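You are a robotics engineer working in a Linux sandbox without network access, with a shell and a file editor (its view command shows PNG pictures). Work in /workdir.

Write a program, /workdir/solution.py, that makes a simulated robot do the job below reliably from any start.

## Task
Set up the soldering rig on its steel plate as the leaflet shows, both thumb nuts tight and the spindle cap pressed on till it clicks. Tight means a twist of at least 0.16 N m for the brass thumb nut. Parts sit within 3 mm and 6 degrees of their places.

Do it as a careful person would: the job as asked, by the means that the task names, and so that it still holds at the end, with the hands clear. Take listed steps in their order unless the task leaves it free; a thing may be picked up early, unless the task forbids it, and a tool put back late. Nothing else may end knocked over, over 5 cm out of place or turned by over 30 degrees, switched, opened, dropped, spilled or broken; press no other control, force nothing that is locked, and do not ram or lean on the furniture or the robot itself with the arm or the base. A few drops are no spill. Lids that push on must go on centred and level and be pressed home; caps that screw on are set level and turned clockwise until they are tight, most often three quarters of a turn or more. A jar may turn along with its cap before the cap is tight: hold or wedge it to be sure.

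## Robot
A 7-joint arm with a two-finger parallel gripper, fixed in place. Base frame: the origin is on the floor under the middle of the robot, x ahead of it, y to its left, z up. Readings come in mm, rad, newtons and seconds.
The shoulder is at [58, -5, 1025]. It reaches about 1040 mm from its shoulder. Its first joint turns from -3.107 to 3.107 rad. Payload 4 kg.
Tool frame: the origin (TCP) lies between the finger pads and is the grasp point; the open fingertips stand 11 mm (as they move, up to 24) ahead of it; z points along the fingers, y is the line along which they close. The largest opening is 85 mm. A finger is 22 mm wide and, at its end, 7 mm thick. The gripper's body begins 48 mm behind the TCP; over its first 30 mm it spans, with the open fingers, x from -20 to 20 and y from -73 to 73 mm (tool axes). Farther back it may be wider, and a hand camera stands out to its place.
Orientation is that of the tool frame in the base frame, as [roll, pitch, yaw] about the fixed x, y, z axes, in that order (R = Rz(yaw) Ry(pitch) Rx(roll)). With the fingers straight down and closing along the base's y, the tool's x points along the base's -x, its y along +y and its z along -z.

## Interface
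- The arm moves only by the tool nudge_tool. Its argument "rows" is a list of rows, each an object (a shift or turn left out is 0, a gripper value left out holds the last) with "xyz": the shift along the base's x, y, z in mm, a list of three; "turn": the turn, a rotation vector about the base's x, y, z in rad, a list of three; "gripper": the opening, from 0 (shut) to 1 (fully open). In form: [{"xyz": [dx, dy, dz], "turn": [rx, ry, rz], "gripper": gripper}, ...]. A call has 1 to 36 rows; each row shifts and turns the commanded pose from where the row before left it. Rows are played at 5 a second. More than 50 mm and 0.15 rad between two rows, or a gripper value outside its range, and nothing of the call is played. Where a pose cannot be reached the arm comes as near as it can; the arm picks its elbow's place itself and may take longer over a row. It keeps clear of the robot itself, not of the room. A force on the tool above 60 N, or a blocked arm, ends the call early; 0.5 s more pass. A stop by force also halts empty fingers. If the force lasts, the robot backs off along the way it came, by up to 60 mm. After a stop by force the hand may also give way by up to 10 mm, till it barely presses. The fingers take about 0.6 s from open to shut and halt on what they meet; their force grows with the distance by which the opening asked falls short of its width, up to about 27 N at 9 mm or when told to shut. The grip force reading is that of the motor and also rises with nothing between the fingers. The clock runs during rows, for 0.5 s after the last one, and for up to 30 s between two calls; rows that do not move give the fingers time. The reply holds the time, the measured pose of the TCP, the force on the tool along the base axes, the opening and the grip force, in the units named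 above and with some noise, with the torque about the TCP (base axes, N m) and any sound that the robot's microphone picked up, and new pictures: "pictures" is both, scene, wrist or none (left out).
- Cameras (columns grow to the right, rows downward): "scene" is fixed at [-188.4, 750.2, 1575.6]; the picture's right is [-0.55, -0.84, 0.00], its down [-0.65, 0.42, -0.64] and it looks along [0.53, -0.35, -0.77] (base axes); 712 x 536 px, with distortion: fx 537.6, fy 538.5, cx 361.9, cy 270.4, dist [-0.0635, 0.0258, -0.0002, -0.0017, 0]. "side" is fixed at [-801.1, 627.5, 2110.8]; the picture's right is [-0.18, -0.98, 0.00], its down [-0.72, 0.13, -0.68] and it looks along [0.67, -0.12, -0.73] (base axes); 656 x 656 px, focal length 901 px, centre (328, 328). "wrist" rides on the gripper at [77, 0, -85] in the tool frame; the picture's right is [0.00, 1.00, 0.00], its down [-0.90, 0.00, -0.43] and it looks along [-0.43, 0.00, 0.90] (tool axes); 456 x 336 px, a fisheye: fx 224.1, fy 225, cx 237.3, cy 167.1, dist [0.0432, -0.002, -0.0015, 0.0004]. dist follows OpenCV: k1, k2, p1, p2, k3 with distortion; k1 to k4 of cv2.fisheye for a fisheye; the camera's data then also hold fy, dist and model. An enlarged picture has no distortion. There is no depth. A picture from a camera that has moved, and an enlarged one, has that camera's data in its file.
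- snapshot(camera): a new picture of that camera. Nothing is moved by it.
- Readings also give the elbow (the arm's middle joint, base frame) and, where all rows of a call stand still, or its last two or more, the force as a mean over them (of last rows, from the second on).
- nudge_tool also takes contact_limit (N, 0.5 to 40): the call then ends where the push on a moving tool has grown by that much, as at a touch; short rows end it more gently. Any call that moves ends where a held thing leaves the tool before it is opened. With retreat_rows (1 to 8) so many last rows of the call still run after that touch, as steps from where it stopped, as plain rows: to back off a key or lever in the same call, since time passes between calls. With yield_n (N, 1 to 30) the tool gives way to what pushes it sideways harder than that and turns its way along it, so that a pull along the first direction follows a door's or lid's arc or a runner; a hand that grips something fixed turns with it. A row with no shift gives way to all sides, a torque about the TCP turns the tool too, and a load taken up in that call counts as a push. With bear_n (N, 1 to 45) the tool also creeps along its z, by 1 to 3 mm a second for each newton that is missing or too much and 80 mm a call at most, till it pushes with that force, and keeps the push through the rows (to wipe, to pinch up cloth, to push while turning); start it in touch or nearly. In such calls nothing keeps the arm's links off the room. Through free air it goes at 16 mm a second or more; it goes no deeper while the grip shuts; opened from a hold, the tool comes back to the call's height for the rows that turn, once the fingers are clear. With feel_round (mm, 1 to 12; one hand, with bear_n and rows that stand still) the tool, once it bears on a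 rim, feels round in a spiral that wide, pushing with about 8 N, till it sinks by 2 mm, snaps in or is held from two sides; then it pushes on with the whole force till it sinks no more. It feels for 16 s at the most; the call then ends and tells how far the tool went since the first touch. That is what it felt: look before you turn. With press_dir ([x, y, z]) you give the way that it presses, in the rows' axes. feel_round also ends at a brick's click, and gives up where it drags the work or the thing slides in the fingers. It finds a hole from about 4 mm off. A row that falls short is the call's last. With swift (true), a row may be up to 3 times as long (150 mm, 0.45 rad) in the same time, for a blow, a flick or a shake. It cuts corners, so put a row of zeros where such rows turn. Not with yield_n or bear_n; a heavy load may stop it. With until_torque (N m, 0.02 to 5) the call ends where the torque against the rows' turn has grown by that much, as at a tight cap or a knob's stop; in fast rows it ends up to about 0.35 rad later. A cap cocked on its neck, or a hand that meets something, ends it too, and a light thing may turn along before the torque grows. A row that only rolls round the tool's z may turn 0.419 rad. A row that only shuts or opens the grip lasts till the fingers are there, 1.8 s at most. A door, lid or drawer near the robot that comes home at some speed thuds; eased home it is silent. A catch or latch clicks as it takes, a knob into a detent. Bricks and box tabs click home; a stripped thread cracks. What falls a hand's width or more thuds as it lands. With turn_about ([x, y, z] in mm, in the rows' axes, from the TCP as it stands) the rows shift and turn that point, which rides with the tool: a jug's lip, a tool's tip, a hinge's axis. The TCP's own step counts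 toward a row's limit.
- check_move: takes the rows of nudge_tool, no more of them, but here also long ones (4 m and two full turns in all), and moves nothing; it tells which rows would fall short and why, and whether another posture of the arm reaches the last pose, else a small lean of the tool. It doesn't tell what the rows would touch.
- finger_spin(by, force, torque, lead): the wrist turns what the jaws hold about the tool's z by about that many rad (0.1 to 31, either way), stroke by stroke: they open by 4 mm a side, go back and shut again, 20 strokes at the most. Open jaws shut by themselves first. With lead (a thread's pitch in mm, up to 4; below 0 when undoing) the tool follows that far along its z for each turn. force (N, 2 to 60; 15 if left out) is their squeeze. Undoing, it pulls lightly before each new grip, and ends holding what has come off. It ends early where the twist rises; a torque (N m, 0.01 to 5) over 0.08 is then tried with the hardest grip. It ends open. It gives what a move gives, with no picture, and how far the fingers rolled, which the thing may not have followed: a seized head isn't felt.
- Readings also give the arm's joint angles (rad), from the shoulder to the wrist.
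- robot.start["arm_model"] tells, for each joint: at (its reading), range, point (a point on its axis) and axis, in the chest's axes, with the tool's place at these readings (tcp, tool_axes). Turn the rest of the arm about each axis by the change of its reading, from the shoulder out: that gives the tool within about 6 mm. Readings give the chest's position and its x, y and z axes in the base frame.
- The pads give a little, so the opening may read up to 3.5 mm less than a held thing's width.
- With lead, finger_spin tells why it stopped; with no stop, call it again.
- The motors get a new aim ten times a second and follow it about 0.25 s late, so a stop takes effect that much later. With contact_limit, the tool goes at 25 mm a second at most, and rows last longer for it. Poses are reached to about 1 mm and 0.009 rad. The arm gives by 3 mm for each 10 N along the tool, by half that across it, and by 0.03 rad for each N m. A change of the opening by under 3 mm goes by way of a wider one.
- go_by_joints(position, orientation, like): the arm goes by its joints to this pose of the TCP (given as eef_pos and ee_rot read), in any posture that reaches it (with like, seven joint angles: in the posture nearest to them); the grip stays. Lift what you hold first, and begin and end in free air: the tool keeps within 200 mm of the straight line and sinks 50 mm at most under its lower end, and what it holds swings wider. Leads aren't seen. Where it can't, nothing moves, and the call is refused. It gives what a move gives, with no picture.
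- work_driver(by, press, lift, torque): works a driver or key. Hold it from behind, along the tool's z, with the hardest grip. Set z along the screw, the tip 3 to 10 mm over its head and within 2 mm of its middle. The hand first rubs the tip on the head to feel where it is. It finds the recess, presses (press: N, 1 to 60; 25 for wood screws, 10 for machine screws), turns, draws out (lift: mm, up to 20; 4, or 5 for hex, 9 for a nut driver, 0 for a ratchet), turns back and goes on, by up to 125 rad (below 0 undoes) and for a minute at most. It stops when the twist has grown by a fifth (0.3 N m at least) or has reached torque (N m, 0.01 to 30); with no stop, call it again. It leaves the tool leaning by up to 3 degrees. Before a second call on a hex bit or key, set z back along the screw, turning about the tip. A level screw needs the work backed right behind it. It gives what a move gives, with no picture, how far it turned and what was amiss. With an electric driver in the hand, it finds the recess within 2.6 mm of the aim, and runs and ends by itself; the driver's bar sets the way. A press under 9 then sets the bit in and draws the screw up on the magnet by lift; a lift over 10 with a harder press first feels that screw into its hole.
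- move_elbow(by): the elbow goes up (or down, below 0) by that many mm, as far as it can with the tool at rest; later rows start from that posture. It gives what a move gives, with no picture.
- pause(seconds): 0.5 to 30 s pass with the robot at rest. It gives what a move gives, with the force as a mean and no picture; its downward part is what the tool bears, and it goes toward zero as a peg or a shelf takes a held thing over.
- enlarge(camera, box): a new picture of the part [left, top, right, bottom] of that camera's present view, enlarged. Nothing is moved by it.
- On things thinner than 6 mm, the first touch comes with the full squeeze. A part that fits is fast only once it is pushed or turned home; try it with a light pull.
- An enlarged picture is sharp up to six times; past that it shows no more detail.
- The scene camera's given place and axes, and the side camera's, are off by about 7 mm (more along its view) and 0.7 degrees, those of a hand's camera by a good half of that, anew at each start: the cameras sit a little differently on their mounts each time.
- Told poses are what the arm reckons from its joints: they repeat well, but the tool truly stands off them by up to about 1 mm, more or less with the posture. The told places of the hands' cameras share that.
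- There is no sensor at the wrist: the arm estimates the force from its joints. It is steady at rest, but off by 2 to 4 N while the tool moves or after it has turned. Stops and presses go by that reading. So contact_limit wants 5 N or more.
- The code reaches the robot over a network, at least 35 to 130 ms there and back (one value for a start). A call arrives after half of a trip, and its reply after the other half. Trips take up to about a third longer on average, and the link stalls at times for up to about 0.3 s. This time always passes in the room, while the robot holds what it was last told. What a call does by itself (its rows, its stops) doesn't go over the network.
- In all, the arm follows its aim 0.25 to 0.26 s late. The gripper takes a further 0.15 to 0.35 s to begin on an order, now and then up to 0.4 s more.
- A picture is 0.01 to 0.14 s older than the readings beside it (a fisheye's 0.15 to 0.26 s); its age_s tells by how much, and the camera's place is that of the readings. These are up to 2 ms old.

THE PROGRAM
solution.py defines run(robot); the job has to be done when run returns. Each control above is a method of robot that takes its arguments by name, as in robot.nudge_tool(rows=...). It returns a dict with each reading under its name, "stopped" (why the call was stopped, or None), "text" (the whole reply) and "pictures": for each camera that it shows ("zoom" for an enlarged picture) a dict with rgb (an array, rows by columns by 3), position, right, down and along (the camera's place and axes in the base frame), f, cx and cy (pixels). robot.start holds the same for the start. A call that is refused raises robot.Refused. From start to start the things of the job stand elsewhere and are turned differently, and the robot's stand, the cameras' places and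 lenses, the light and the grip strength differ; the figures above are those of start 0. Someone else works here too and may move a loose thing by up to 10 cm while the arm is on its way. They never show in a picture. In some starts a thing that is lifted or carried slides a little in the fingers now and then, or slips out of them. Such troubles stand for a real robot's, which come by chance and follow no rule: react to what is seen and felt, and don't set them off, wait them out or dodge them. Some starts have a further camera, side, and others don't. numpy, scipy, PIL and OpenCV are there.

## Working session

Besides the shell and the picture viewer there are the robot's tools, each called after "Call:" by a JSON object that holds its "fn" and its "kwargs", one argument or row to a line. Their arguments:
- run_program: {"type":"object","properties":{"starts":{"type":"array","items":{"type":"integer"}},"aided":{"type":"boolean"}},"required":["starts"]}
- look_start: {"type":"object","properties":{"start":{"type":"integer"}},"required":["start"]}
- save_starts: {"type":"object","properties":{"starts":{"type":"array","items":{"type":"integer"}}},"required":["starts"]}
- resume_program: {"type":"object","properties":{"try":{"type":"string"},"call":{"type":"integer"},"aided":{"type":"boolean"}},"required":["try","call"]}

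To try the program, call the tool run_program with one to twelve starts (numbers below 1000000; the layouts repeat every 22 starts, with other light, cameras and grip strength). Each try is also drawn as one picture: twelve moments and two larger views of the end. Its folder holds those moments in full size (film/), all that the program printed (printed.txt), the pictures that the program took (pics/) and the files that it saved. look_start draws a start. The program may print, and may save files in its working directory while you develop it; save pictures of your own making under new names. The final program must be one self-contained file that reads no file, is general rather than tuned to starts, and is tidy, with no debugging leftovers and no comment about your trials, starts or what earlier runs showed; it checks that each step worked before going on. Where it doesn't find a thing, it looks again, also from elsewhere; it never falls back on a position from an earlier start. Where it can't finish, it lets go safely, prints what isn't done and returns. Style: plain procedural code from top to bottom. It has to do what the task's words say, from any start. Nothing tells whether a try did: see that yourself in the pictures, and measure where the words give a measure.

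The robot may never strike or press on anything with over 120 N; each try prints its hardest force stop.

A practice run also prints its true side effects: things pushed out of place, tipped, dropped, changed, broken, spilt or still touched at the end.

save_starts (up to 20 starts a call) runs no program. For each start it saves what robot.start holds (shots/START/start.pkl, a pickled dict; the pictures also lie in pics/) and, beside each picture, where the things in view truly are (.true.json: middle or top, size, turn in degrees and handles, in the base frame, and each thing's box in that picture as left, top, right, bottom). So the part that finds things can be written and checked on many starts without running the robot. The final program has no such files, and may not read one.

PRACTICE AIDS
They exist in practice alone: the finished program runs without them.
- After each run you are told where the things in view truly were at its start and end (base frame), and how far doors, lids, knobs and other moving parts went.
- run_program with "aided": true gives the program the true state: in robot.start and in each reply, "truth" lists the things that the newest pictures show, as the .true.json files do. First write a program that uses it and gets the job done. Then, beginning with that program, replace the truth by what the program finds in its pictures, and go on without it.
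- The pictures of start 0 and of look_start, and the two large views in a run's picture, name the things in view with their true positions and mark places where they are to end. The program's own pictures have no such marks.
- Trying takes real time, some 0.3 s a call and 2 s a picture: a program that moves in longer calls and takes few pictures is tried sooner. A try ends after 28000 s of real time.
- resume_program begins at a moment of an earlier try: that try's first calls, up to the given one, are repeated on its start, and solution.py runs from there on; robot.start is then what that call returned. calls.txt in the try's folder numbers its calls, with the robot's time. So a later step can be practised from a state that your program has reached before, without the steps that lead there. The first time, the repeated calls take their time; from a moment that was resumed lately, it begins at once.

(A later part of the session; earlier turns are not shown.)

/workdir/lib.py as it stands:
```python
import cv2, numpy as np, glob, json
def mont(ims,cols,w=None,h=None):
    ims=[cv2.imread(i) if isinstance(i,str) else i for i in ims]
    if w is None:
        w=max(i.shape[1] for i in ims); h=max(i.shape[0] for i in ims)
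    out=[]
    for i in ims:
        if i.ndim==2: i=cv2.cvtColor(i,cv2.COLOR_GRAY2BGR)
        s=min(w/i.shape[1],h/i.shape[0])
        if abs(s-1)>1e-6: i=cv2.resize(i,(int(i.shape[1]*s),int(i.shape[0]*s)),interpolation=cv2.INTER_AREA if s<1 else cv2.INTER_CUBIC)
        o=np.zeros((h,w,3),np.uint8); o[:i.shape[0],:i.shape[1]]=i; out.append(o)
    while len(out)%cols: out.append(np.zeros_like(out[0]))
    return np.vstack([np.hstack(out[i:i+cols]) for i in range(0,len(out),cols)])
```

```bash
cd /workdir; for r in runs/008*; do echo $r; ls -l --time-style=full-iso $r/log.pkl $r/pics | awk '{print $7,$9}' | sed -n '1p;5p;6p;$p'; done; cat > t1.py <<'E'
from dev import *
L=pickle.load(open('runs/008_start2/log.pkl','rb'))
for z in L: print(z['tag'],z['f'],z['centre'],z['offset'],z['width'])
cv2.imwrite('pics/a.png',mont([z['rgb'][...,::-1].copy() for z in L],5,300,300))
E
python t1.py
```

```text
runs/008_start0
05:20:08.239285144 runs/008_start0/log.pkl
00:00:00.000000000 000_scene.json
00:00:00.000000000 000_scene.png
00:00:00.000000000 030_zoom.png
runs/008_start16
05:20:13.851285144 runs/008_start16/log.pkl
00:00:00.000000000 000_scene.json
00:00:00.000000000 000_scene.png
00:00:00.000000000 031_zoom.png
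runs/008_start19
05:20:04.335285144 runs/008_start19/log.pkl
00:00:00.000000000 000_scene.json
00:00:00.000000000 000_scene.png
00:00:00.000000000 029_zoom.png
runs/008_start2
05:20:07.687285144 runs/008_start2/log.pkl
00:00:00.000000000 000_scene.json
00:00:00.000000000 000_scene.png
00:00:00.000000000 029_zoom.png
survey 517.8 [423.7 357.5] [-0.39  0.92  0.14] 85.3
survey 519.1 [ 59.2 356. ] [-0.37  0.93  0.13] 85.3
survey 400.7 [-133.3  326.4] [-0.36  0.93  0.13] 85.3
wide 106.3 [227.8 227.8] [-0.36  0.93  0.13] 85.3
survey 448.6 [573.3 388.9] [-0.15  1.06 -0.04] 85.3
survey 500.9 [273.5 406.3] [-0.14  0.97 -0.04] 85.3
survey 474.7 [-63.6 399.3] [-0.14  0.97 -0.04] 85.3
survey 489.8 [476.3 402.2] [-0.2   0.76  0.17] 85.3
survey 502.8 [119.7 406.6] [-0.02  0.76  0.15] 85.3
survey 436.2 [-153.2  385.8] [-0.04  0.86  0.14] 85.3
wide 106.3 [227.8 227.8] [-0.04  0.86  0.14] 85.3
fing 347.6 [228.5 102.6] [-0.04  0.86  0.04] 85.3
fing 557.4 [227.2  51.5] [-0.16  0.85  0.14] 49.1
survey 448.6 [573.3 387.6] [0.07 1.02 0.02] 85.3
survey 500.3 [276.4 406.3] [0.16 0.92 0.02] 85.3
survey 473.6 [-61.3 397. ] [0.16 0.92 0.02] 85.3
survey 467.1 [519.4 399.3] [-0.27  0.6   0.13] 85.3
survey 499.1 [181.  408.7] [-0.18  0.68  0.12] 85.3
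survey 448.9 [-116.3  390.7] [-0.09  0.67  0.12] 85.3
wide 106.3 [227.8 227.8] [-0.09  0.67  0.12] 85.3
```

View /workdir/pics/a.png

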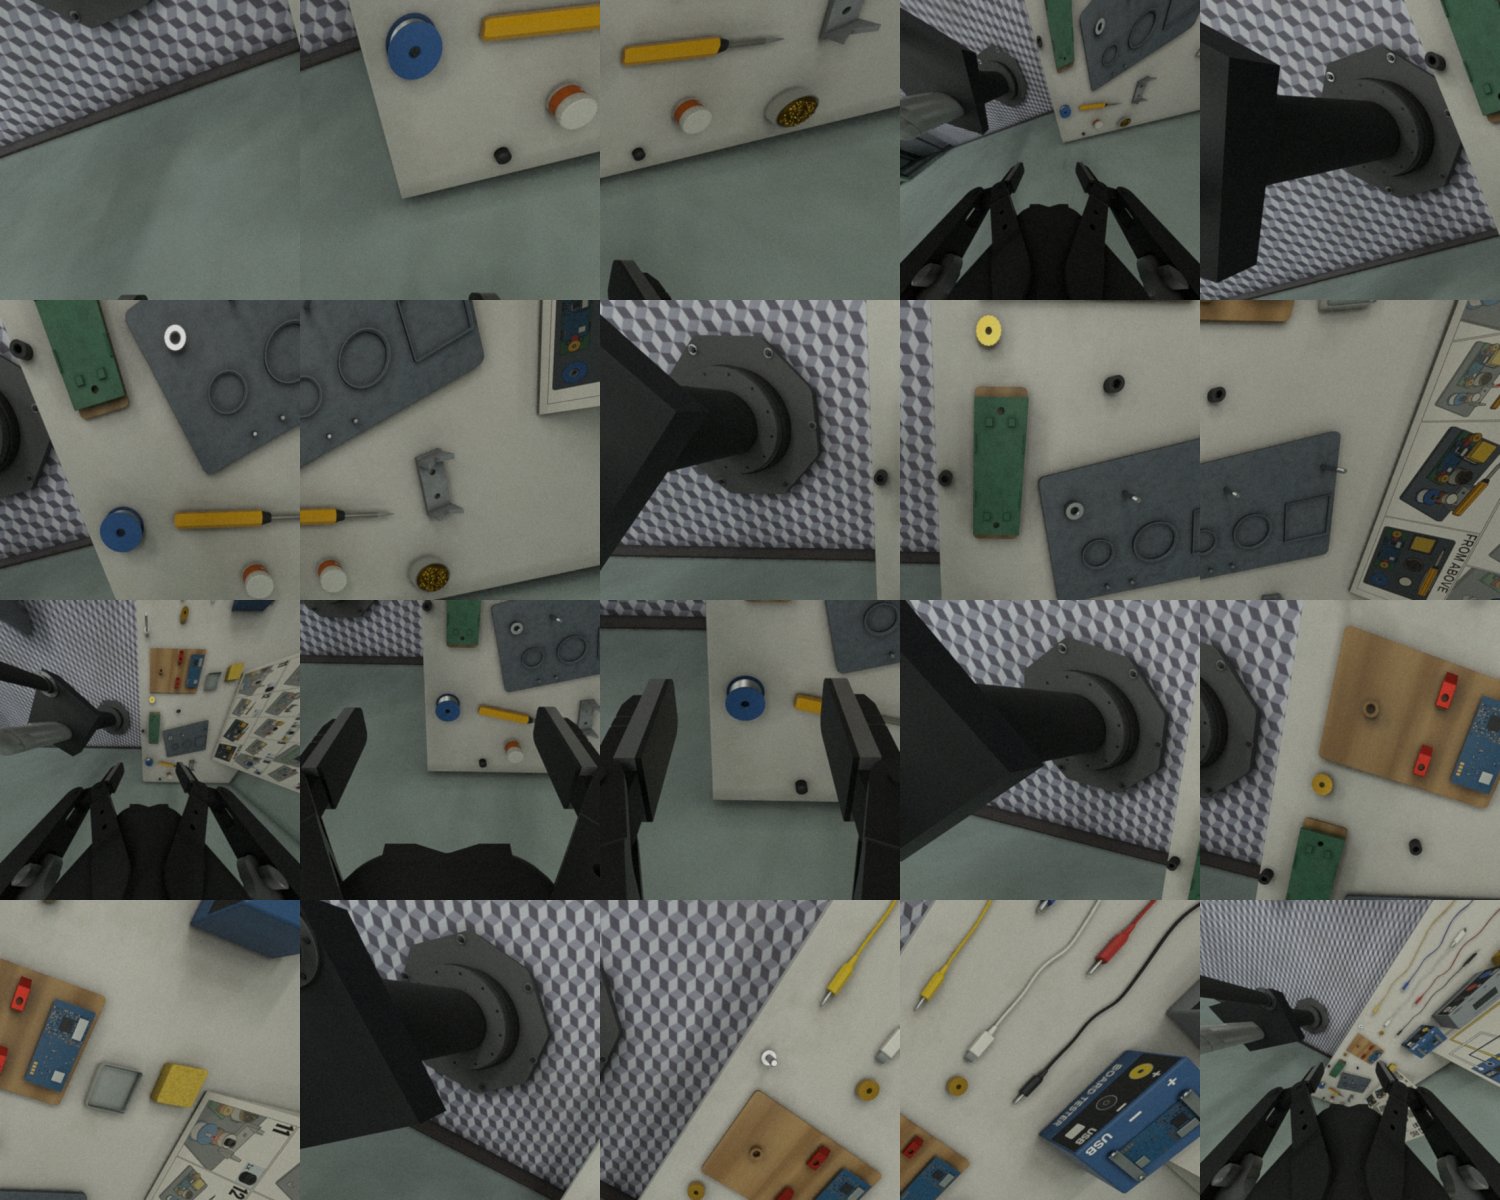

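Call:
{"fn": "run_program", "kwargs": {
  "starts": [1,3,4,5,6,7,8,9,10,11,12,13]
}}

```text
start 1: the program ran to its end; ended at 17 s after 27 calls; force stops 0; side effects: none; picture: runs/009_start1/film.png
truly, at the start (base frame, mm): steel base plate middle [413.0, 369.0, 765.0], turned -43.0 degrees; green carrier plate middle [312.0, 272.0, 758.0], turned -44.0 degrees; blue repair board middle [253.0, 508.0, 758.0], turned -53.0 degrees; black spacer middle [90.0, 572.0, 749.0], turned 122.0 degrees; red toe clamp middle [180.0, 502.0, 757.0], turned -53.0 degrees; black spacer middle [298.0, 606.0, 749.0], turned -140.0 degrees; red toe clamp middle [223.0, 444.0, 757.0], turned -53.0 degrees; reel spindle middle [359.0, 598.0, 767.0], turned 69.0 degrees; blue solder spool middle [498.0, 54.0, 754.0], turned -60.0 degrees; square steel dish middle [321.0, 711.0, 746.0], turned -8.0 degrees; yellow tip sponge middle [186.0, 641.0, 749.0], turned -22.0 degrees; brass wool tin middle [403.0, 171.0, 755.0], turned 55.0 degrees; shut flux jar middle [747.0, 250.0, 760.0], turned 99.0 degrees; grey iron cradle middle [550.0, 432.0, 757.0], turned 142.0 degrees; cordless iron middle [611.0, 252.0, 749.0], turned -120.0 degrees; brass thumb nut middle [422.0, 569.0, 746.0], turned -165.0 degrees
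truly, at the end (base frame, mm): steel base plate middle [413.0, 369.0, 765.0], turned -43.0 degrees; green carrier plate middle [312.0, 272.0, 758.0], turned -44.0 degrees; blue repair board middle [253.0, 508.0, 758.0], turned -53.0 degrees; black spacer middle [90.0, 572.0, 749.0], turned 122.0 degrees; red toe clamp middle [180.0, 502.0, 757.0], turned -53.0 degrees; black spacer middle [298.0, 606.0, 749.0], turned -140.0 degrees; red toe clamp middle [223.0, 444.0, 757.0], turned -53.0 degrees; reel spindle middle [359.0, 598.0, 767.0], turned 69.0 degrees; blue solder spool middle [498.0, 54.0, 754.0], turned -60.0 degrees; square steel dish middle [321.0, 711.0, 746.0], turned -8.0 degrees; yellow tip sponge middle [186.0, 641.0, 749.0], turned -22.0 degrees; brass wool tin middle [403.0, 171.0, 755.0], turned 55.0 degrees; shut flux jar middle [747.0, 250.0, 760.0], turned 99.0 degrees; grey iron cradle middle [550.0, 432.0, 757.0], turned 142.0 degrees; cordless iron middle [611.0, 252.0, 749.0], turned -120.0 degrees; brass thumb nut middle [422.0, 569.0, 746.0], turned -165.0 degrees

start 3: the program ran to its end; ended at 17 s after 27 calls; force stops 0; side effects: none; picture: runs/009_start3/film.png
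truly, at the start (base frame, mm): steel base plate middle [330.0, 383.0, 765.0], turned -40.0 degrees; green carrier plate middle [238.0, 251.0, 758.0], turned -49.0 degrees; blue repair board middle [178.0, 545.0, 758.0], turned -45.0 degrees; black spacer middle [22.0, 651.0, 749.0], turned 82.0 degrees; red toe clamp middle [106.0, 528.0, 757.0], turned -45.0 degrees; black spacer middle [102.0, 402.0, 757.0], turned 139.0 degrees; red toe clamp middle [158.0, 477.0, 757.0], turned -45.0 degrees; reel spindle middle [144.0, 327.0, 767.0], turned 104.0 degrees; blue solder spool middle [378.0, 98.0, 754.0], turned -42.0 degrees; square steel dish middle [230.0, 600.0, 746.0], turned 135.0 degrees; yellow tip sponge middle [-25.0, 502.0, 749.0], turned 129.0 degrees; brass wool tin middle [617.0, 147.0, 755.0], turned -180.0 degrees; shut flux jar middle [406.0, 206.0, 760.0], turned -51.0 degrees; grey iron cradle middle [672.0, 277.0, 757.0], turned 51.0 degrees; cordless iron middle [518.0, 162.0, 749.0], turned 59.0 degrees; brass thumb nut middle [289.0, 576.0, 746.0], turned -165.0 degrees
truly, at the end (base frame, mm): steel base plate middle [330.0, 383.0, 765.0], turned -40.0 degrees; green carrier plate middle [238.0, 251.0, 758.0], turned -49.0 degrees; blue repair board middle [178.0, 545.0, 758.0], turned -45.0 degrees; black spacer middle [22.0, 651.0, 749.0], turned 82.0 degrees; red toe clamp middle [106.0, 528.0, 757.0], turned -45.0 degrees; black spacer middle [102.0, 402.0, 757.0], turned 139.0 degrees; red toe clamp middle [158.0, 477.0, 757.0], turned -45.0 degrees; reel spindle middle [144.0, 327.0, 767.0], turned 104.0 degrees; blue solder spool middle [378.0, 98.0, 754.0], turned -42.0 degrees; square steel dish middle [230.0, 600.0, 746.0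], turned 135.0 degrees; yellow tip sponge middle [-25.0, 502.0, 749.0], turned 129.0 degrees; brass wool tin middle [617.0, 147.0, 755.0], turned -180.0 degrees; shut flux jar middle [406.0, 206.0, 760.0], turned -51.0 degrees; grey iron cradle middle [672.0, 277.0, 757.0], turned 51.0 degrees; cordless iron middle [518.0, 162.0, 749.0], turned 59.0 degrees; brass thumb nut middle [289.0, 576.0, 746.0], turned -165.0 degrees

start 4: the program ran to its end; ended at 18 s after 27 calls; force stops 0; side effects: none; picture: runs/009_start4/film.png
truly, at the start (base frame, mm): steel base plate middle [361.0, 483.0, 765.0], turned -43.0 degrees; green carrier plate middle [266.0, 360.0, 758.0], turned -41.0 degrees; blue repair board middle [175.0, 647.0, 758.0], turned -45.0 degrees; black spacer middle [36.0, 677.0, 749.0], turned -115.0 degrees; red toe clamp middle [103.0, 631.0, 757.0], turned -45.0 degrees; black spacer middle [431.0, 619.0, 749.0], turned 175.0 degrees; red toe clamp middle [154.0, 580.0, 757.0], turned -45.0 degrees; reel spindle middle [177.0, 517.0, 767.0], turned -157.0 degrees; blue solder spool middle [506.0, 148.0, 754.0], turned 79.0 degrees; square steel dish middle [293.0, 685.0, 746.0], turned -31.0 degrees; yellow tip sponge middle [420.0, 818.0, 749.0], turned -129.0 degrees; brass wool tin middle [650.0, 384.0, 755.0], turned 95.0 degrees; shut flux jar middle [499.0, 343.0, 760.0], turned 116.0 degrees; grey iron cradle middle [624.0, 223.0, 757.0], turned -159.0 degrees; cordless iron middle [526.0, 260.0, 749.0], turned 44.0 degrees; brass thumb nut middle [223.0, 717.0, 746.0], turned -15.0 degrees
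truly, at the end (base frame, mm): steel base plate middle [361.0, 483.0, 765.0], turned -43.0 degrees; green carrier plate middle [266.0, 360.0, 758.0], turned -41.0 degrees; blue repair board middle [175.0, 647.0, 758.0], turned -45.0 degrees; black spacer middle [36.0, 677.0, 749.0], turned -115.0 degrees; red toe clamp middle [103.0, 631.0, 757.0], turned -45.0 degrees; black spacer middle [431.0, 619.0, 749.0], turned 175.0 degrees; red toe clamp middle [154.0, 580.0, 757.0], turned -45.0 degrees; reel spindle middle [177.0, 517.0, 767.0], turned -157.0 degrees; blue solder spool middle [506.0, 148.0, 754.0], turned 79.0 degrees; square steel dish middle [293.0, 685.0, 746.0], turned -31.0 degrees; yellow tip sponge middle [420.0, 818.0, 749.0], turned -129.0 degrees; brass wool tin middle [650.0, 384.0, 755.0], turned 95.0 degrees; shut flux jar middle [499.0, 343.0, 760.0], turned 116.0 degrees; grey iron cradle middle [624.0, 223.0, 757.0], turned -159.0 degrees; cordless iron middle [526.0, 260.0, 749.0], turned 44.0 degrees; brass thumb nut middle [223.0, 717.0, 746.0], turned -15.0 degrees

start 5: the program ran to its end; ended at 16 s after 27 calls; force stops 0; side effects: none; picture: runs/009_start5/film.png
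truly, at the start (base frame, mm): steel base plate middle [417.0, 462.0, 765.0], turned -44.0 degrees; green carrier plate middle [297.0, 368.0, 758.0], turned -56.0 degrees; blue repair board middle [272.0, 626.0, 758.0], turned -40.0 degrees; black spacer middle [185.0, 709.0, 749.0], turned -89.0 degrees; red toe clamp middle [202.0, 604.0, 757.0], turned -40.0 degrees; black spacer middle [19.0, 665.0, 749.0], turned -94.0 degrees; red toe clamp middle [257.0, 558.0, 757.0], turned -40.0 degrees; reel spindle middle [238.0, 702.0, 767.0], turned 35.0 degrees; blue solder spool middle [634.0, 377.0, 754.0], turned -83.0 degrees; square steel dish middle [90.0, 607.0, 746.0], turned -134.0 degrees; yellow tip sponge middle [319.0, 735.0, 749.0], turned -54.0 degrees; brass wool tin middle [716.0, 271.0, 755.0], turned 175.0 degrees; shut flux jar middle [441.0, 264.0, 760.0], turned 42.0 degrees; grey iron cradle middle [621.0, 171.0, 757.0], turned 0.0 degrees; cordless iron middle [578.0, 234.0, 749.0], turned -130.0 degrees; brass thumb nut middle [231.0, 517.0, 754.0], turned 143.0 degrees
truly, at the end (base frame, mm): steel base plate middle [417.0, 462.0, 765.0], turned -44.0 degrees; green carrier plate middle [297.0, 368.0, 758.0], turned -56.0 degrees; blue repair board middle [272.0, 626.0, 758.0], turned -40.0 degrees; black spacer middle [185.0, 709.0, 749.0], turned -89.0 degrees; red toe clamp middle [202.0, 604.0, 757.0], turned -40.0 degrees; black spacer middle [19.0, 665.0, 749.0], turned -94.0 degrees; red toe clamp middle [257.0, 558.0, 757.0], turned -40.0 degrees; reel spindle middle [238.0, 702.0, 767.0], turned 35.0 degrees; blue solder spool middle [634.0, 377.0, 754.0], turned -83.0 degrees; square steel dish middle [90.0, 607.0, 746.0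], turned -134.0 degrees; yellow tip sponge middle [319.0, 735.0, 749.0], turned -54.0 degrees; brass wool tin middle [716.0, 271.0, 755.0], turned 175.0 degrees; shut flux jar middle [441.0, 264.0, 760.0], turned 42.0 degrees; grey iron cradle middle [621.0, 171.0, 757.0], turned 0.0 degrees; cordless iron middle [578.0, 234.0, 749.0], turned -130.0 degrees; brass thumb nut middle [231.0, 517.0, 754.0], turned 143.0 degrees

start 6: the program ran to its end; ended at 17 s after 27 calls; force stops 0; side effects: none; picture: runs/009_start6/film.png
truly, at the start (base frame, mm): steel base plate middle [369.0, 407.0, 765.0], turned -49.0 degrees; green carrier plate middle [247.0, 296.0, 758.0], turned -45.0 degrees; blue repair board middle [214.0, 574.0, 758.0], turned -45.0 degrees; black spacer middle [155.0, 668.0, 749.0], turned -79.0 degrees; red toe clamp middle [142.0, 558.0, 757.0], turned -45.0 degrees; black spacer middle [96.0, 597.0, 749.0], turned 33.0 degrees; red toe clamp middle [193.0, 507.0, 757.0], turned -45.0 degrees; reel spindle middle [34.0, 524.0, 767.0], turned -15.0 degrees; blue solder spool middle [541.0, 278.0, 754.0], turned -133.0 degrees; square steel dish middle [295.0, 634.0, 746.0], turned 23.0 degrees; yellow tip sponge middle [215.0, 711.0, 749.0], turned 49.0 degrees; brass wool tin middle [625.0, 340.0, 755.0], turned 44.0 degrees; shut flux jar middle [721.0, 399.0, 760.0], turned -70.0 degrees; grey iron cradle middle [493.0, 503.0, 757.0], turned -33.0 degrees; cordless iron middle [604.0, 172.0, 749.0], turned -92.0 degrees; brass thumb nut middle [177.0, 430.0, 751.0], turned 36.0 degrees
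truly, at the end (base frame, mm): steel base plate middle [369.0, 407.0, 765.0], turned -49.0 degrees; green carrier plate middle [247.0, 296.0, 758.0], turned -45.0 degrees; blue repair board middle [214.0, 574.0, 758.0], turned -45.0 degrees; black spacer middle [155.0, 668.0, 749.0], turned -79.0 degrees; red toe clamp middle [142.0, 558.0, 757.0], turned -45.0 degrees; black spacer middle [96.0, 597.0, 749.0], turned 33.0 degrees; red toe clamp middle [193.0, 507.0, 757.0], turned -45.0 degrees; reel spindle middle [34.0, 524.0, 767.0], turned -15.0 degrees; blue solder spool middle [541.0, 278.0, 754.0], turned -133.0 degrees; square steel dish middle [295.0, 634.0, 746.0], turned 23.0 degrees; yellow tip sponge middle [215.0, 711.0, 749.0], turned 49.0 degrees; brass wool tin middle [625.0, 340.0, 755.0], turned 44.0 degrees; shut flux jar middle [721.0, 399.0, 760.0], turned -70.0 degrees; grey iron cradle middle [493.0, 503.0, 757.0], turned -33.0 degrees; cordless iron middle [604.0, 172.0, 749.0], turned -92.0 degrees; brass thumb nut middle [177.0, 430.0, 751.0], turned 36.0 degrees

start 7: the program ran to its end; ended at 16 s after 27 calls; force stops 0; side effects: none; picture: runs/009_start7/film.png
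truly, at the start (base frame, mm): steel base plate middle [375.0, 488.0, 765.0], turned -45.0 degrees; green carrier plate middle [252.0, 398.0, 758.0], turned -41.0 degrees; blue repair board middle [213.0, 645.0, 758.0], turned -45.0 degrees; black spacer middle [94.0, 491.0, 749.0], turned -40.0 degrees; red toe clamp middle [142.0, 629.0, 757.0], turned -45.0 degrees; black spacer middle [217.0, 780.0, 749.0], turned 165.0 degrees; red toe clamp middle [193.0, 578.0, 757.0], turned -45.0 degrees; reel spindle middle [151.0, 784.0, 767.0], turned -98.0 degrees; blue solder spool middle [349.0, 269.0, 754.0], turned 61.0 degrees; square steel dish middle [285.0, 699.0, 746.0], turned -153.0 degrees; yellow tip sponge middle [351.0, 865.0, 749.0], turned -84.0 degrees; brass wool tin middle [456.0, 169.0, 755.0], turned -6.0 degrees; shut flux jar middle [565.0, 186.0, 760.0], turned -125.0 degrees; grey iron cradle middle [566.0, 359.0, 757.0], turned -68.0 degrees; cordless iron middle [487.0, 284.0, 749.0], turned 163.0 degrees; brass thumb nut middle [29.0, 598.0, 746.0], turned -167.0 degrees
truly, at the end (base frame, mm): steel base plate middle [375.0, 488.0, 765.0], turned -45.0 degrees; green carrier plate middle [252.0, 398.0, 758.0], turned -41.0 degrees; blue repair board middle [213.0, 645.0, 758.0], turned -45.0 degrees; black spacer middle [94.0, 491.0, 749.0], turned -40.0 degrees; red toe clamp middle [142.0, 629.0, 757.0], turned -45.0 degrees; black spacer middle [217.0, 780.0, 749.0], turned 165.0 degrees; red toe clamp middle [193.0, 578.0, 757.0], turned -45.0 degrees; reel spindle middle [151.0, 784.0, 767.0], turned -98.0 degrees; blue solder spool middle [349.0, 269.0, 754.0], turned 61.0 degrees; square steel dish middle [285.0, 699.0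, 746.0], turned -153.0 degrees; yellow tip sponge middle [351.0, 865.0, 749.0], turned -84.0 degrees; brass wool tin middle [456.0, 169.0, 755.0], turned -6.0 degrees; shut flux jar middle [565.0, 186.0, 760.0], turned -125.0 degrees; grey iron cradle middle [566.0, 359.0, 757.0], turned -68.0 degrees; cordless iron middle [487.0, 284.0, 749.0], turned 163.0 degrees; brass thumb nut middle [29.0, 598.0, 746.0], turned -167.0 degrees

start 8: the program ran to its end; ended at 15 s after 27 calls; force stops 0; side effects: none; picture: runs/009_start8/film.png
truly, at the start (base frame, mm): steel base plate middle [392.0, 341.0, 765.0], turned -47.0 degrees; green carrier plate middle [261.0, 248.0, 758.0], turned -50.0 degrees; blue repair board middle [196.0, 493.0, 758.0], turned -47.0 degrees; black spacer middle [246.0, 687.0, 749.0], turned -51.0 degrees; red toe clamp middle [124.0, 479.0, 757.0], turned -47.0 degrees; black spacer middle [201.0, 612.0, 749.0], turned 62.0 degrees; red toe clamp middle [174.0, 426.0, 757.0], turned -47.0 degrees; reel spindle middle [242.0, 558.0, 767.0], turned -164.0 degrees; blue solder spool middle [545.0, 382.0, 754.0], turned 120.0 degrees; square steel dish middle [362.0, 553.0, 746.0], turned -50.0 degrees; yellow tip sponge middle [278.0, 629.0, 749.0], turned 122.0 degrees; brass wool tin middle [373.0, 104.0, 755.0], turned 16.0 degrees; shut flux jar middle [561.0, 227.0, 760.0], turned -22.0 degrees; grey iron cradle middle [642.0, 269.0, 757.0], turned -31.0 degrees; cordless iron middle [518.0, 31.0, 749.0], turned 13.0 degrees; brass thumb nut middle [104.0, 558.0, 746.0], turned 173.0 degrees
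truly, at the end (base frame, mm): steel base plate middle [392.0, 341.0, 765.0], turned -47.0 degrees; green carrier plate middle [261.0, 248.0, 758.0], turned -50.0 degrees; blue repair board middle [196.0, 493.0, 758.0], turned -47.0 degrees; black spacer middle [246.0, 687.0, 749.0], turned -51.0 degrees; red toe clamp middle [124.0, 479.0, 757.0], turned -47.0 degrees; black spacer middle [201.0, 612.0, 749.0], turned 62.0 degrees; red toe clamp middle [174.0, 426.0, 757.0], turned -47.0 degrees; reel spindle middle [242.0, 558.0, 767.0], turned -164.0 degrees; blue solder spool middle [545.0, 382.0, 754.0], turned 120.0 degrees; square steel dish middle [362.0, 553.0, 746.0], turned -50.0 degrees; yellow tip sponge middle [278.0, 629.0, 749.0], turned 122.0 degrees; brass wool tin middle [373.0, 104.0, 755.0], turned 16.0 degrees; shut flux jar middle [561.0, 227.0, 760.0], turned -22.0 degrees; grey iron cradle middle [642.0, 269.0, 757.0], turned -31.0 degrees; cordless iron middle [518.0, 31.0, 749.0], turned 13.0 degrees; brass thumb nut middle [104.0, 558.0, 746.0], turned 173.0 degrees

start 9: the program ran to its end; ended at 15 s after 27 calls; force stops 0; side effects: none; picture: runs/009_start9/film.png
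truly, at the start (base frame, mm): steel base plate middle [438.0, 440.0, 765.0], turned -55.0 degrees; green carrier plate middle [321.0, 331.0, 758.0], turned -47.0 degrees; blue repair board middle [249.0, 610.0, 758.0], turned -45.0 degrees; black spacer middle [217.0, 430.0, 749.0], turned -31.0 degrees; red toe clamp middle [177.0, 593.0, 757.0], turned -45.0 degrees; black spacer middle [100.0, 590.0, 749.0], turned -48.0 degrees; red toe clamp middle [228.0, 542.0, 757.0], turned -45.0 degrees; reel spindle middle [264.0, 311.0, 767.0], turned -125.0 degrees; blue solder spool middle [546.0, 99.0, 754.0], turned -41.0 degrees; square steel dish middle [381.0, 652.0, 746.0], turned 141.0 degrees; yellow tip sponge middle [298.0, 713.0, 749.0], turned -170.0 degrees; brass wool tin middle [643.0, 259.0, 755.0], turned -52.0 degrees; shut flux jar middle [582.0, 204.0, 760.0], turned 100.0 degrees; grey iron cradle middle [681.0, 403.0, 757.0], turned 115.0 degrees; cordless iron middle [544.0, 247.0, 749.0], turned -133.0 degrees; brass thumb nut middle [97.0, 646.0, 746.0], turned -62.0 degrees
truly, at the end (base frame, mm): steel base plate middle [438.0, 440.0, 765.0], turned -55.0 degrees; green carrier plate middle [321.0, 331.0, 758.0], turned -47.0 degrees; blue repair board middle [249.0, 610.0, 758.0], turned -45.0 degrees; black spacer middle [217.0, 430.0, 749.0], turned -31.0 degrees; red toe clamp middle [177.0, 593.0, 757.0], turned -45.0 degrees; black spacer middle [100.0, 590.0, 749.0], turned -48.0 degrees; red toe clamp middle [228.0, 542.0, 757.0], turned -45.0 degrees; reel spindle middle [264.0, 311.0, 767.0], turned -125.0 degrees; blue solder spool middle [546.0, 99.0, 754.0], turned -41.0 degrees; square steel dish middle [381.0, 652.0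, 746.0], turned 141.0 degrees; yellow tip sponge middle [298.0, 713.0, 749.0], turned -170.0 degrees; brass wool tin middle [643.0, 259.0, 755.0], turned -52.0 degrees; shut flux jar middle [582.0, 204.0, 760.0], turned 100.0 degrees; grey iron cradle middle [681.0, 403.0, 757.0], turned 115.0 degrees; cordless iron middle [544.0, 247.0, 749.0], turned -133.0 degrees; brass thumb nut middle [97.0, 646.0, 746.0], turned -62.0 degrees

start 10: the program ran to its end; ended at 17 s after 27 calls; force stops 0; side effects: none; picture: runs/009_start10/film.png
truly, at the start (base frame, mm): steel base plate middle [343.0, 370.0, 765.0], turned -48.0 degrees; green carrier plate middle [265.0, 241.0, 758.0], turned -49.0 degrees; blue repair board middle [178.0, 539.0, 758.0], turned -45.0 degrees; black spacer middle [149.0, 357.0, 749.0], turned 141.0 degrees; red toe clamp middle [107.0, 523.0, 757.0], turned -45.0 degrees; black spacer middle [-26.0, 508.0, 749.0], turned -77.0 degrees; red toe clamp middle [158.0, 472.0, 757.0], turned -45.0 degrees; reel spindle middle [222.0, 749.0, 767.0], turned 118.0 degrees; blue solder spool middle [385.0, 170.0, 754.0], turned -46.0 degrees; square steel dish middle [335.0, 582.0, 746.0], turned -40.0 degrees; yellow tip sponge middle [206.0, 690.0, 749.0], turned 143.0 degrees; brass wool tin middle [546.0, 364.0, 755.0], turned -164.0 degrees; shut flux jar middle [592.0, 274.0, 760.0], turned -77.0 degrees; grey iron cradle middle [724.0, 373.0, 757.0], turned -119.0 degrees; cordless iron middle [467.0, 123.0, 749.0], turned -153.0 degrees; brass thumb nut middle [47.0, 402.0, 746.0], turned 77.0 degrees
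truly, at the end (base frame, mm): steel base plate middle [343.0, 370.0, 765.0], turned -48.0 degrees; green carrier plate middle [265.0, 241.0, 758.0], turned -49.0 degrees; blue repair board middle [178.0, 539.0, 758.0], turned -45.0 degrees; black spacer middle [149.0, 357.0, 749.0], turned 141.0 degrees; red toe clamp middle [107.0, 523.0, 757.0], turned -45.0 degrees; black spacer middle [-26.0, 508.0, 749.0], turned -77.0 degrees; red toe clamp middle [158.0, 472.0, 757.0], turned -45.0 degrees; reel spindle middle [222.0, 749.0, 767.0], turned 118.0 degrees; blue solder spool middle [385.0, 170.0, 754.0], turned -46.0 degrees; square steel dish middle [335.0, 582.0, 746.0], turned -40.0 degrees; yellow tip sponge middle [206.0, 690.0, 749.0], turned 143.0 degrees; brass wool tin middle [546.0, 364.0, 755.0], turned -164.0 degrees; shut flux jar middle [592.0, 274.0, 760.0], turned -77.0 degrees; grey iron cradle middle [724.0, 373.0, 757.0], turned -119.0 degrees; cordless iron middle [467.0, 123.0, 749.0], turned -153.0 degrees; brass thumb nut middle [47.0, 402.0, 746.0], turned 77.0 degrees

start 11: the program ran to its end; ended at 16 s after 27 calls; force stops 0; side effects: none; picture: runs/009_start11/film.png
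truly, at the start (base frame, mm): steel base plate middle [324.0, 377.0, 765.0], turned -48.0 degrees; green carrier plate middle [170.0, 301.0, 758.0], turned -47.0 degrees; blue repair board middle [143.0, 574.0, 758.0], turned -45.0 degrees; black spacer middle [173.0, 447.0, 749.0], turned 52.0 degrees; red toe clamp middle [71.0, 558.0, 757.0], turned -45.0 degrees; black spacer middle [198.0, 748.0, 749.0], turned 46.0 degrees; red toe clamp middle [122.0, 507.0, 757.0], turned -45.0 degrees; reel spindle middle [-11.0, 587.0, 767.0], turned -152.0 degrees; blue solder spool middle [281.0, 180.0, 754.0], turned -23.0 degrees; square steel dish middle [262.0, 585.0, 746.0], turned -15.0 degrees; yellow tip sponge middle [170.0, 667.0, 749.0], turned 4.0 degrees; brass wool tin middle [581.0, 230.0, 755.0], turned 135.0 degrees; shut flux jar middle [418.0, 493.0, 760.0], turned 54.0 degrees; grey iron cradle middle [559.0, 352.0, 757.0], turned -18.0 degrees; cordless iron middle [484.0, 184.0, 749.0], turned 171.0 degrees; brass thumb nut middle [8.0, 541.0, 750.0], turned -138.0 degrees
truly, at the end (base frame, mm): steel base plate middle [324.0, 377.0, 765.0], turned -48.0 degrees; green carrier plate middle [170.0, 301.0, 758.0], turned -47.0 degrees; blue repair board middle [143.0, 574.0, 758.0], turned -45.0 degrees; black spacer middle [173.0, 447.0, 749.0], turned 52.0 degrees; red toe clamp middle [71.0, 558.0, 757.0], turned -45.0 degrees; black spacer middle [198.0, 748.0, 749.0], turned 46.0 degrees; red toe clamp middle [122.0, 507.0, 757.0], turned -45.0 degrees; reel spindle middle [-11.0, 587.0, 767.0], turned -152.0 degrees; blue solder spool middle [281.0, 180.0, 754.0], turned -23.0 degrees; square steel dish middle [262.0, 585.0, 746.0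], turned -15.0 degrees; yellow tip sponge middle [170.0, 667.0, 749.0], turned 4.0 degrees; brass wool tin middle [581.0, 230.0, 755.0], turned 135.0 degrees; shut flux jar middle [418.0, 493.0, 760.0], turned 54.0 degrees; grey iron cradle middle [559.0, 352.0, 757.0], turned -18.0 degrees; cordless iron middle [484.0, 184.0, 749.0], turned 171.0 degrees; brass thumb nut middle [8.0, 541.0, 750.0], turned -138.0 degrees

start 12: the program ran to its end; ended at 18 s after 27 calls; force stops 0; side effects: none; picture: runs/009_start12/film.png
truly, at the start (base frame, mm): steel base plate middle [316.0, 462.0, 765.0], turned 135.0 degrees; green carrier plate middle [158.0, 343.0, 758.0], turned -47.0 degrees; blue repair board middle [143.0, 574.0, 758.0], turned -45.0 degrees; black spacer middle [-47.0, 473.0, 749.0], turned 27.0 degrees; red toe clamp middle [71.0, 558.0, 757.0], turned -45.0 degrees; black spacer middle [312.0, 638.0, 749.0], turned -85.0 degrees; red toe clamp middle [122.0, 507.0, 757.0], turned -45.0 degrees; reel spindle middle [189.0, 651.0, 767.0], turned 23.0 degrees; blue solder spool middle [335.0, 243.0, 754.0], turned -171.0 degrees; square steel dish middle [178.0, 744.0, 746.0], turned -132.0 degrees; yellow tip sponge middle [107.0, 687.0, 749.0], turned -140.0 degrees; brass wool tin middle [465.0, 246.0, 755.0], turned -63.0 degrees; shut flux jar middle [589.0, 180.0, 760.0], turned -140.0 degrees; grey iron cradle middle [655.0, 372.0, 757.0], turned -75.0 degrees; cordless iron middle [345.0, 120.0, 749.0], turned -37.0 degrees; brass thumb nut middle [-49.0, 548.0, 746.0], turned -79.0 degrees
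truly, at the end (base frame, mm): steel base plate middle [316.0, 462.0, 765.0], turned 135.0 degrees; green carrier plate middle [158.0, 343.0, 758.0], turned -47.0 degrees; blue repair board middle [143.0, 574.0, 758.0], turned -45.0 degrees; black spacer middle [-47.0, 473.0, 749.0], turned 27.0 degrees; red toe clamp middle [71.0, 558.0, 757.0], turned -45.0 degrees; black spacer middle [312.0, 638.0, 749.0], turned -85.0 degrees; red toe clamp middle [122.0, 507.0, 757.0], turned -45.0 degrees; reel spindle middle [189.0, 651.0, 767.0], turned 23.0 degrees; blue solder spool middle [335.0, 243.0, 754.0], turned -171.0 degrees; square steel dish middle [178.0, 744.0, 746.0], turned -132.0 degrees; yellow tip sponge middle [107.0, 687.0, 749.0], turned -140.0 degrees; brass wool tin middle [465.0, 246.0, 755.0], turned -63.0 degrees; shut flux jar middle [589.0, 180.0, 760.0], turned -140.0 degrees; grey iron cradle middle [655.0, 372.0, 757.0], turned -75.0 degrees; cordless iron middle [345.0, 120.0, 749.0], turned -37.0 degrees; brass thumb nut middle [-49.0, 548.0, 746.0], turned -79.0 degrees

start 13: the program ran to its end; ended at 15 s after 27 calls; force stops 0; side effects: none; picture: runs/009_start13/film.png
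truly, at the start (base frame, mm): steel base plate middle [369.0, 404.0, 765.0], turned -46.0 degrees; green carrier plate middle [272.0, 302.0, 758.0], turned -49.0 degrees; blue repair board middle [204.0, 583.0, 758.0], turned -44.0 degrees; black spacer middle [65.0, 621.0, 749.0], turned -43.0 degrees; red toe clamp middle [133.0, 566.0, 757.0], turned -44.0 degrees; black spacer middle [209.0, 273.0, 749.0], turned -177.0 degrees; red toe clamp middle [184.0, 515.0, 757.0], turned -44.0 degrees; reel spindle middle [306.0, 572.0, 767.0], turned 21.0 degrees; blue solder spool middle [455.0, 227.0, 754.0], turned 40.0 degrees; square steel dish middle [243.0, 664.0, 746.0], turned 38.0 degrees; yellow tip sponge middle [394.0, 716.0, 749.0], turned 49.0 degrees; brass wool tin middle [533.0, 58.0, 755.0], turned -79.0 degrees; shut flux jar middle [581.0, 380.0, 760.0], turned 56.0 degrees; grey iron cradle middle [658.0, 281.0, 757.0], turned -77.0 degrees; cordless iron middle [493.0, 135.0, 749.0], turned -120.0 degrees; brass thumb nut middle [57.0, 494.0, 754.0], turned 11.0 degrees
truly, at the end (base frame, mm): steel base plate middle [369.0, 404.0, 765.0], turned -46.0 degrees; green carrier plate middle [272.0, 302.0, 758.0], turned -49.0 degrees; blue repair board middle [204.0, 583.0, 758.0], turned -44.0 degrees; black spacer middle [65.0, 621.0, 749.0], turned -43.0 degrees; red toe clamp middle [133.0, 566.0, 757.0], turned -44.0 degrees; black spacer middle [209.0, 273.0, 749.0], turned -177.0 degrees; red toe clamp middle [184.0, 515.0, 757.0], turned -44.0 degrees; reel spindle middle [306.0, 572.0, 767.0], turned 21.0 degrees; blue solder spool middle [455.0, 227.0, 754.0], turned 40.0 degrees; square steel dish middle [243.0, 664.0, 746.0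], turned 38.0 degrees; yellow tip sponge middle [394.0, 716.0, 749.0], turned 49.0 degrees; brass wool tin middle [533.0, 58.0, 755.0], turned -79.0 degrees; shut flux jar middle [581.0, 380.0, 760.0], turned 56.0 degrees; grey iron cradle middle [658.0, 281.0, 757.0], turned -77.0 degrees; cordless iron middle [493.0, 135.0, 749.0], turned -120.0 degrees; brass thumb nut middle [57.0, 494.0, 754.0], turned 11.0 degrees
```

```bash
cd /workdir; ls -l --time-style=full-iso runs/009*/log.pkl | awk '{print $7,$9}'
```

```text
05:22:56.003285144 runs/009_start1/log.pkl
05:22:09.907285144 runs/009_start10/log.pkl
05:22:56.415285144 runs/009_start11/log.pkl
05:23:02.395285144 runs/009_start12/log.pkl
05:22:36.195285144 runs/009_start13/log.pkl
05:22:59.107285144 runs/009_start3/log.pkl
05:22:36.855285144 runs/009_start4/log.pkl
05:22:06.775285144 runs/009_start5/log.pkl
05:22:39.911285144 runs/009_start6/log.pkl
05:22:06.307285144 runs/009_start7/log.pkl
05:22:33.331285144 runs/009_start8/log.pkl
05:22:06.811285144 runs/009_start9/log.pkl
```

Call:
{"fn": "run_program", "kwargs": {
  "starts": [14,15,17,18]
}}

```text
start 14: the program ran to its end; ended at 15 s after 27 calls; force stops 0; side effects: none; picture: runs/010_start14/film.png
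truly, at the start (base frame, mm): steel base plate middle [410.0, 382.0, 765.0], turned -45.0 degrees; green carrier plate middle [294.0, 270.0, 758.0], turned -50.0 degrees; blue repair board middle [249.0, 539.0, 758.0], turned -45.0 degrees; black spacer middle [283.0, 695.0, 749.0], turned 30.0 degrees; red toe clamp middle [177.0, 523.0, 757.0], turned -45.0 degrees; black spacer middle [311.0, 572.0, 749.0], turned 11.0 degrees; red toe clamp middle [228.0, 472.0, 757.0], turned -45.0 degrees; reel spindle middle [105.0, 629.0, 767.0], turned -92.0 degrees; blue solder spool middle [407.0, 181.0, 754.0], turned 97.0 degrees; square steel dish middle [375.0, 644.0, 746.0], turned -62.0 degrees; yellow tip sponge middle [429.0, 572.0, 749.0], turned 107.0 degrees; brass wool tin middle [513.0, 13.0, 755.0], turned -64.0 degrees; shut flux jar middle [602.0, 297.0, 760.0], turned 150.0 degrees; grey iron cradle middle [760.0, 240.0, 757.0], turned 80.0 degrees; cordless iron middle [588.0, 123.0, 749.0], turned -165.0 degrees; brass thumb nut middle [65.0, 432.0, 746.0], turned -173.0 degrees
truly, at the end (base frame, mm): steel base plate middle [410.0, 382.0, 765.0], turned -45.0 degrees; green carrier plate middle [294.0, 270.0, 758.0], turned -50.0 degrees; blue repair board middle [249.0, 539.0, 758.0], turned -45.0 degrees; black spacer middle [283.0, 695.0, 749.0], turned 30.0 degrees; red toe clamp middle [177.0, 523.0, 757.0], turned -45.0 degrees; black spacer middle [311.0, 572.0, 749.0], turned 11.0 degrees; red toe clamp middle [228.0, 472.0, 757.0], turned -45.0 degrees; reel spindle middle [105.0, 629.0, 767.0], turned -92.0 degrees; blue solder spool middle [407.0, 181.0, 754.0], turned 97.0 degrees; square steel dish middle [375.0, 644.0, 746.0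], turned -62.0 degrees; yellow tip sponge middle [429.0, 572.0, 749.0], turned 107.0 degrees; brass wool tin middle [513.0, 13.0, 755.0], turned -64.0 degrees; shut flux jar middle [602.0, 297.0, 760.0], turned 150.0 degrees; grey iron cradle middle [760.0, 240.0, 757.0], turned 80.0 degrees; cordless iron middle [588.0, 123.0, 749.0], turned -165.0 degrees; brass thumb nut middle [65.0, 432.0, 746.0], turned -173.0 degrees

start 15: the program ran to its end; ended at 15 s after 27 calls; force stops 0; side effects: none; picture: runs/010_start15/film.png
truly, at the start (base frame, mm): steel base plate middle [378.0, 474.0, 765.0], turned 135.0 degrees; green carrier plate middle [259.0, 368.0, 758.0], turned -48.0 degrees; blue repair board middle [213.0, 645.0, 758.0], turned -45.0 degrees; black spacer middle [156.0, 468.0, 749.0], turned -50.0 degrees; red toe clamp middle [142.0, 629.0, 757.0], turned -45.0 degrees; black spacer middle [463.0, 576.0, 749.0], turned 108.0 degrees; red toe clamp middle [193.0, 578.0, 757.0], turned -45.0 degrees; reel spindle middle [344.0, 698.0, 767.0], turned -135.0 degrees; blue solder spool middle [472.0, 299.0, 754.0], turned 22.0 degrees; square steel dish middle [19.0, 615.0, 746.0], turned -66.0 degrees; yellow tip sponge middle [324.0, 833.0, 749.0], turned -76.0 degrees; brass wool tin middle [675.0, 390.0, 755.0], turned 41.0 degrees; shut flux jar middle [572.0, 411.0, 760.0], turned -174.0 degrees; grey iron cradle middle [521.0, 125.0, 757.0], turned -139.0 degrees; cordless iron middle [515.0, 229.0, 749.0], turned 52.0 degrees; brass thumb nut middle [130.0, 438.0, 746.0], turned 136.0 degrees
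truly, at the end (base frame, mm): steel base plate middle [378.0, 474.0, 765.0], turned 135.0 degrees; green carrier plate middle [259.0, 368.0, 758.0], turned -48.0 degrees; blue repair board middle [213.0, 645.0, 758.0], turned -45.0 degrees; black spacer middle [156.0, 468.0, 749.0], turned -50.0 degrees; red toe clamp middle [142.0, 629.0, 757.0], turned -45.0 degrees; black spacer middle [463.0, 576.0, 749.0], turned 108.0 degrees; red toe clamp middle [193.0, 578.0, 757.0], turned -45.0 degrees; reel spindle middle [344.0, 698.0, 767.0], turned -135.0 degrees; blue solder spool middle [472.0, 299.0, 754.0], turned 22.0 degrees; square steel dish middle [19.0, 615.0, 746.0], turned -66.0 degrees; yellow tip sponge middle [324.0, 833.0, 749.0], turned -76.0 degrees; brass wool tin middle [675.0, 390.0, 755.0], turned 41.0 degrees; shut flux jar middle [572.0, 411.0, 760.0], turned -174.0 degrees; grey iron cradle middle [521.0, 125.0, 757.0], turned -139.0 degrees; cordless iron middle [515.0, 229.0, 749.0], turned 52.0 degrees; brass thumb nut middle [130.0, 438.0, 746.0], turned 136.0 degrees

start 17: the program ran to its end; ended at 24 s after 28 calls; force stops 0; side effects: none; picture: runs/010_start17/film.png
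truly, at the start (base frame, mm): steel base plate middle [538.0, 391.0, 765.0], turned -45.0 degrees; green carrier plate middle [405.0, 313.0, 758.0], turned -44.0 degrees; blue repair board middle [379.0, 537.0, 758.0], turned -47.0 degrees; black spacer middle [245.0, 634.0, 749.0], turned -100.0 degrees; red toe clamp middle [307.0, 524.0, 757.0], turned -47.0 degrees; black spacer middle [409.0, 627.0, 749.0], turned -60.0 degrees; red toe clamp middle [356.0, 471.0, 757.0], turned -47.0 degrees; reel spindle middle [502.0, 637.0, 767.0], turned -57.0 degrees; blue solder spool middle [526.0, 178.0, 754.0], turned 97.0 degrees; square steel dish middle [332.0, 677.0, 746.0], turned 173.0 degrees; yellow tip sponge middle [552.0, 573.0, 749.0], turned -178.0 degrees; brass wool tin middle [802.0, 344.0, 755.0], turned -163.0 degrees; shut flux jar middle [613.0, 212.0, 760.0], turned -43.0 degrees; grey iron cradle middle [692.0, 142.0, 757.0], turned -143.0 degrees; cordless iron middle [746.0, 258.0, 749.0], turned 136.0 degrees; brass thumb nut middle [205.0, 576.0, 746.0], turned 154.0 degrees
truly, at the end (base frame, mm): steel base plate middle [538.0, 391.0, 765.0], turned -45.0 degrees; green carrier plate middle [405.0, 313.0, 758.0], turned -44.0 degrees; blue repair board middle [379.0, 537.0, 758.0], turned -47.0 degrees; black spacer middle [245.0, 634.0, 749.0], turned -100.0 degrees; red toe clamp middle [307.0, 524.0, 757.0], turned -47.0 degrees; black spacer middle [409.0, 627.0, 749.0], turned -60.0 degrees; red toe clamp middle [356.0, 471.0, 757.0], turned -47.0 degrees; reel spindle middle [502.0, 637.0, 767.0], turned -57.0 degrees; blue solder spool middle [526.0, 178.0, 754.0], turned 97.0 degrees; square steel dish middle [332.0,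 677.0, 746.0], turned 173.0 degrees; yellow tip sponge middle [552.0, 573.0, 749.0], turned -178.0 degrees; brass wool tin middle [802.0, 344.0, 755.0], turned -163.0 degrees; shut flux jar middle [613.0, 212.0, 760.0], turned -43.0 degrees; grey iron cradle middle [692.0, 142.0, 757.0], turned -143.0 degrees; cordless iron middle [746.0, 258.0, 749.0], turned 136.0 degrees; brass thumb nut middle [205.0, 576.0, 746.0], turned 154.0 degrees

start 18: the program ran to its end; ended at 16 s after 27 calls; force stops 0; side effects: none; picture: runs/010_start18/film.png
truly, at the start (base frame, mm): steel base plate middle [462.0, 330.0, 765.0], turned -49.0 degrees; green carrier plate middle [330.0, 230.0, 758.0], turned -44.0 degrees; blue repair board middle [295.0, 482.0, 758.0], turned -44.0 degrees; black spacer middle [232.0, 593.0, 749.0], turned -31.0 degrees; red toe clamp middle [224.0, 465.0, 757.0], turned -44.0 degrees; black spacer middle [343.0, 525.0, 749.0], turned 108.0 degrees; red toe clamp middle [275.0, 414.0, 757.0], turned -44.0 degrees; reel spindle middle [175.0, 573.0, 767.0], turned 68.0 degrees; blue solder spool middle [705.0, 103.0, 754.0], turned -96.0 degrees; square steel dish middle [358.0, 673.0, 746.0], turned -87.0 degrees; yellow tip sponge middle [425.0, 561.0, 749.0], turned -160.0 degrees; brass wool tin middle [674.0, 326.0, 755.0], turned 136.0 degrees; shut flux jar middle [515.0, 134.0, 760.0], turned -49.0 degrees; grey iron cradle middle [826.0, 326.0, 757.0], turned -125.0 degrees; cordless iron middle [612.0, 208.0, 749.0], turned 66.0 degrees; brass thumb nut middle [83.0, 496.0, 746.0], turned -108.0 degrees
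truly, at the end (base frame, mm): steel base plate middle [462.0, 330.0, 765.0], turned -49.0 degrees; green carrier plate middle [330.0, 230.0, 758.0], turned -44.0 degrees; blue repair board middle [295.0, 482.0, 758.0], turned -44.0 degrees; black spacer middle [232.0, 593.0, 749.0], turned -31.0 degrees; red toe clamp middle [224.0, 465.0, 757.0], turned -44.0 degrees; black spacer middle [343.0, 525.0, 749.0], turned 108.0 degrees; red toe clamp middle [275.0, 414.0, 757.0], turned -44.0 degrees; reel spindle middle [175.0, 573.0, 767.0], turned 68.0 degrees; blue solder spool middle [705.0, 103.0, 754.0], turned -96.0 degrees; square steel dish middle [358.0, 673.0, 746.0], turned -87.0 degrees; yellow tip sponge middle [425.0, 561.0, 749.0], turned -160.0 degrees; brass wool tin middle [674.0, 326.0, 755.0], turned 136.0 degrees; shut flux jar middle [515.0, 134.0, 760.0], turned -49.0 degrees; grey iron cradle middle [826.0, 326.0, 757.0], turned -125.0 degrees; cordless iron middle [612.0, 208.0, 749.0], turned 66.0 degrees; brass thumb nut middle [83.0, 496.0, 746.0], turned -108.0 degrees
```

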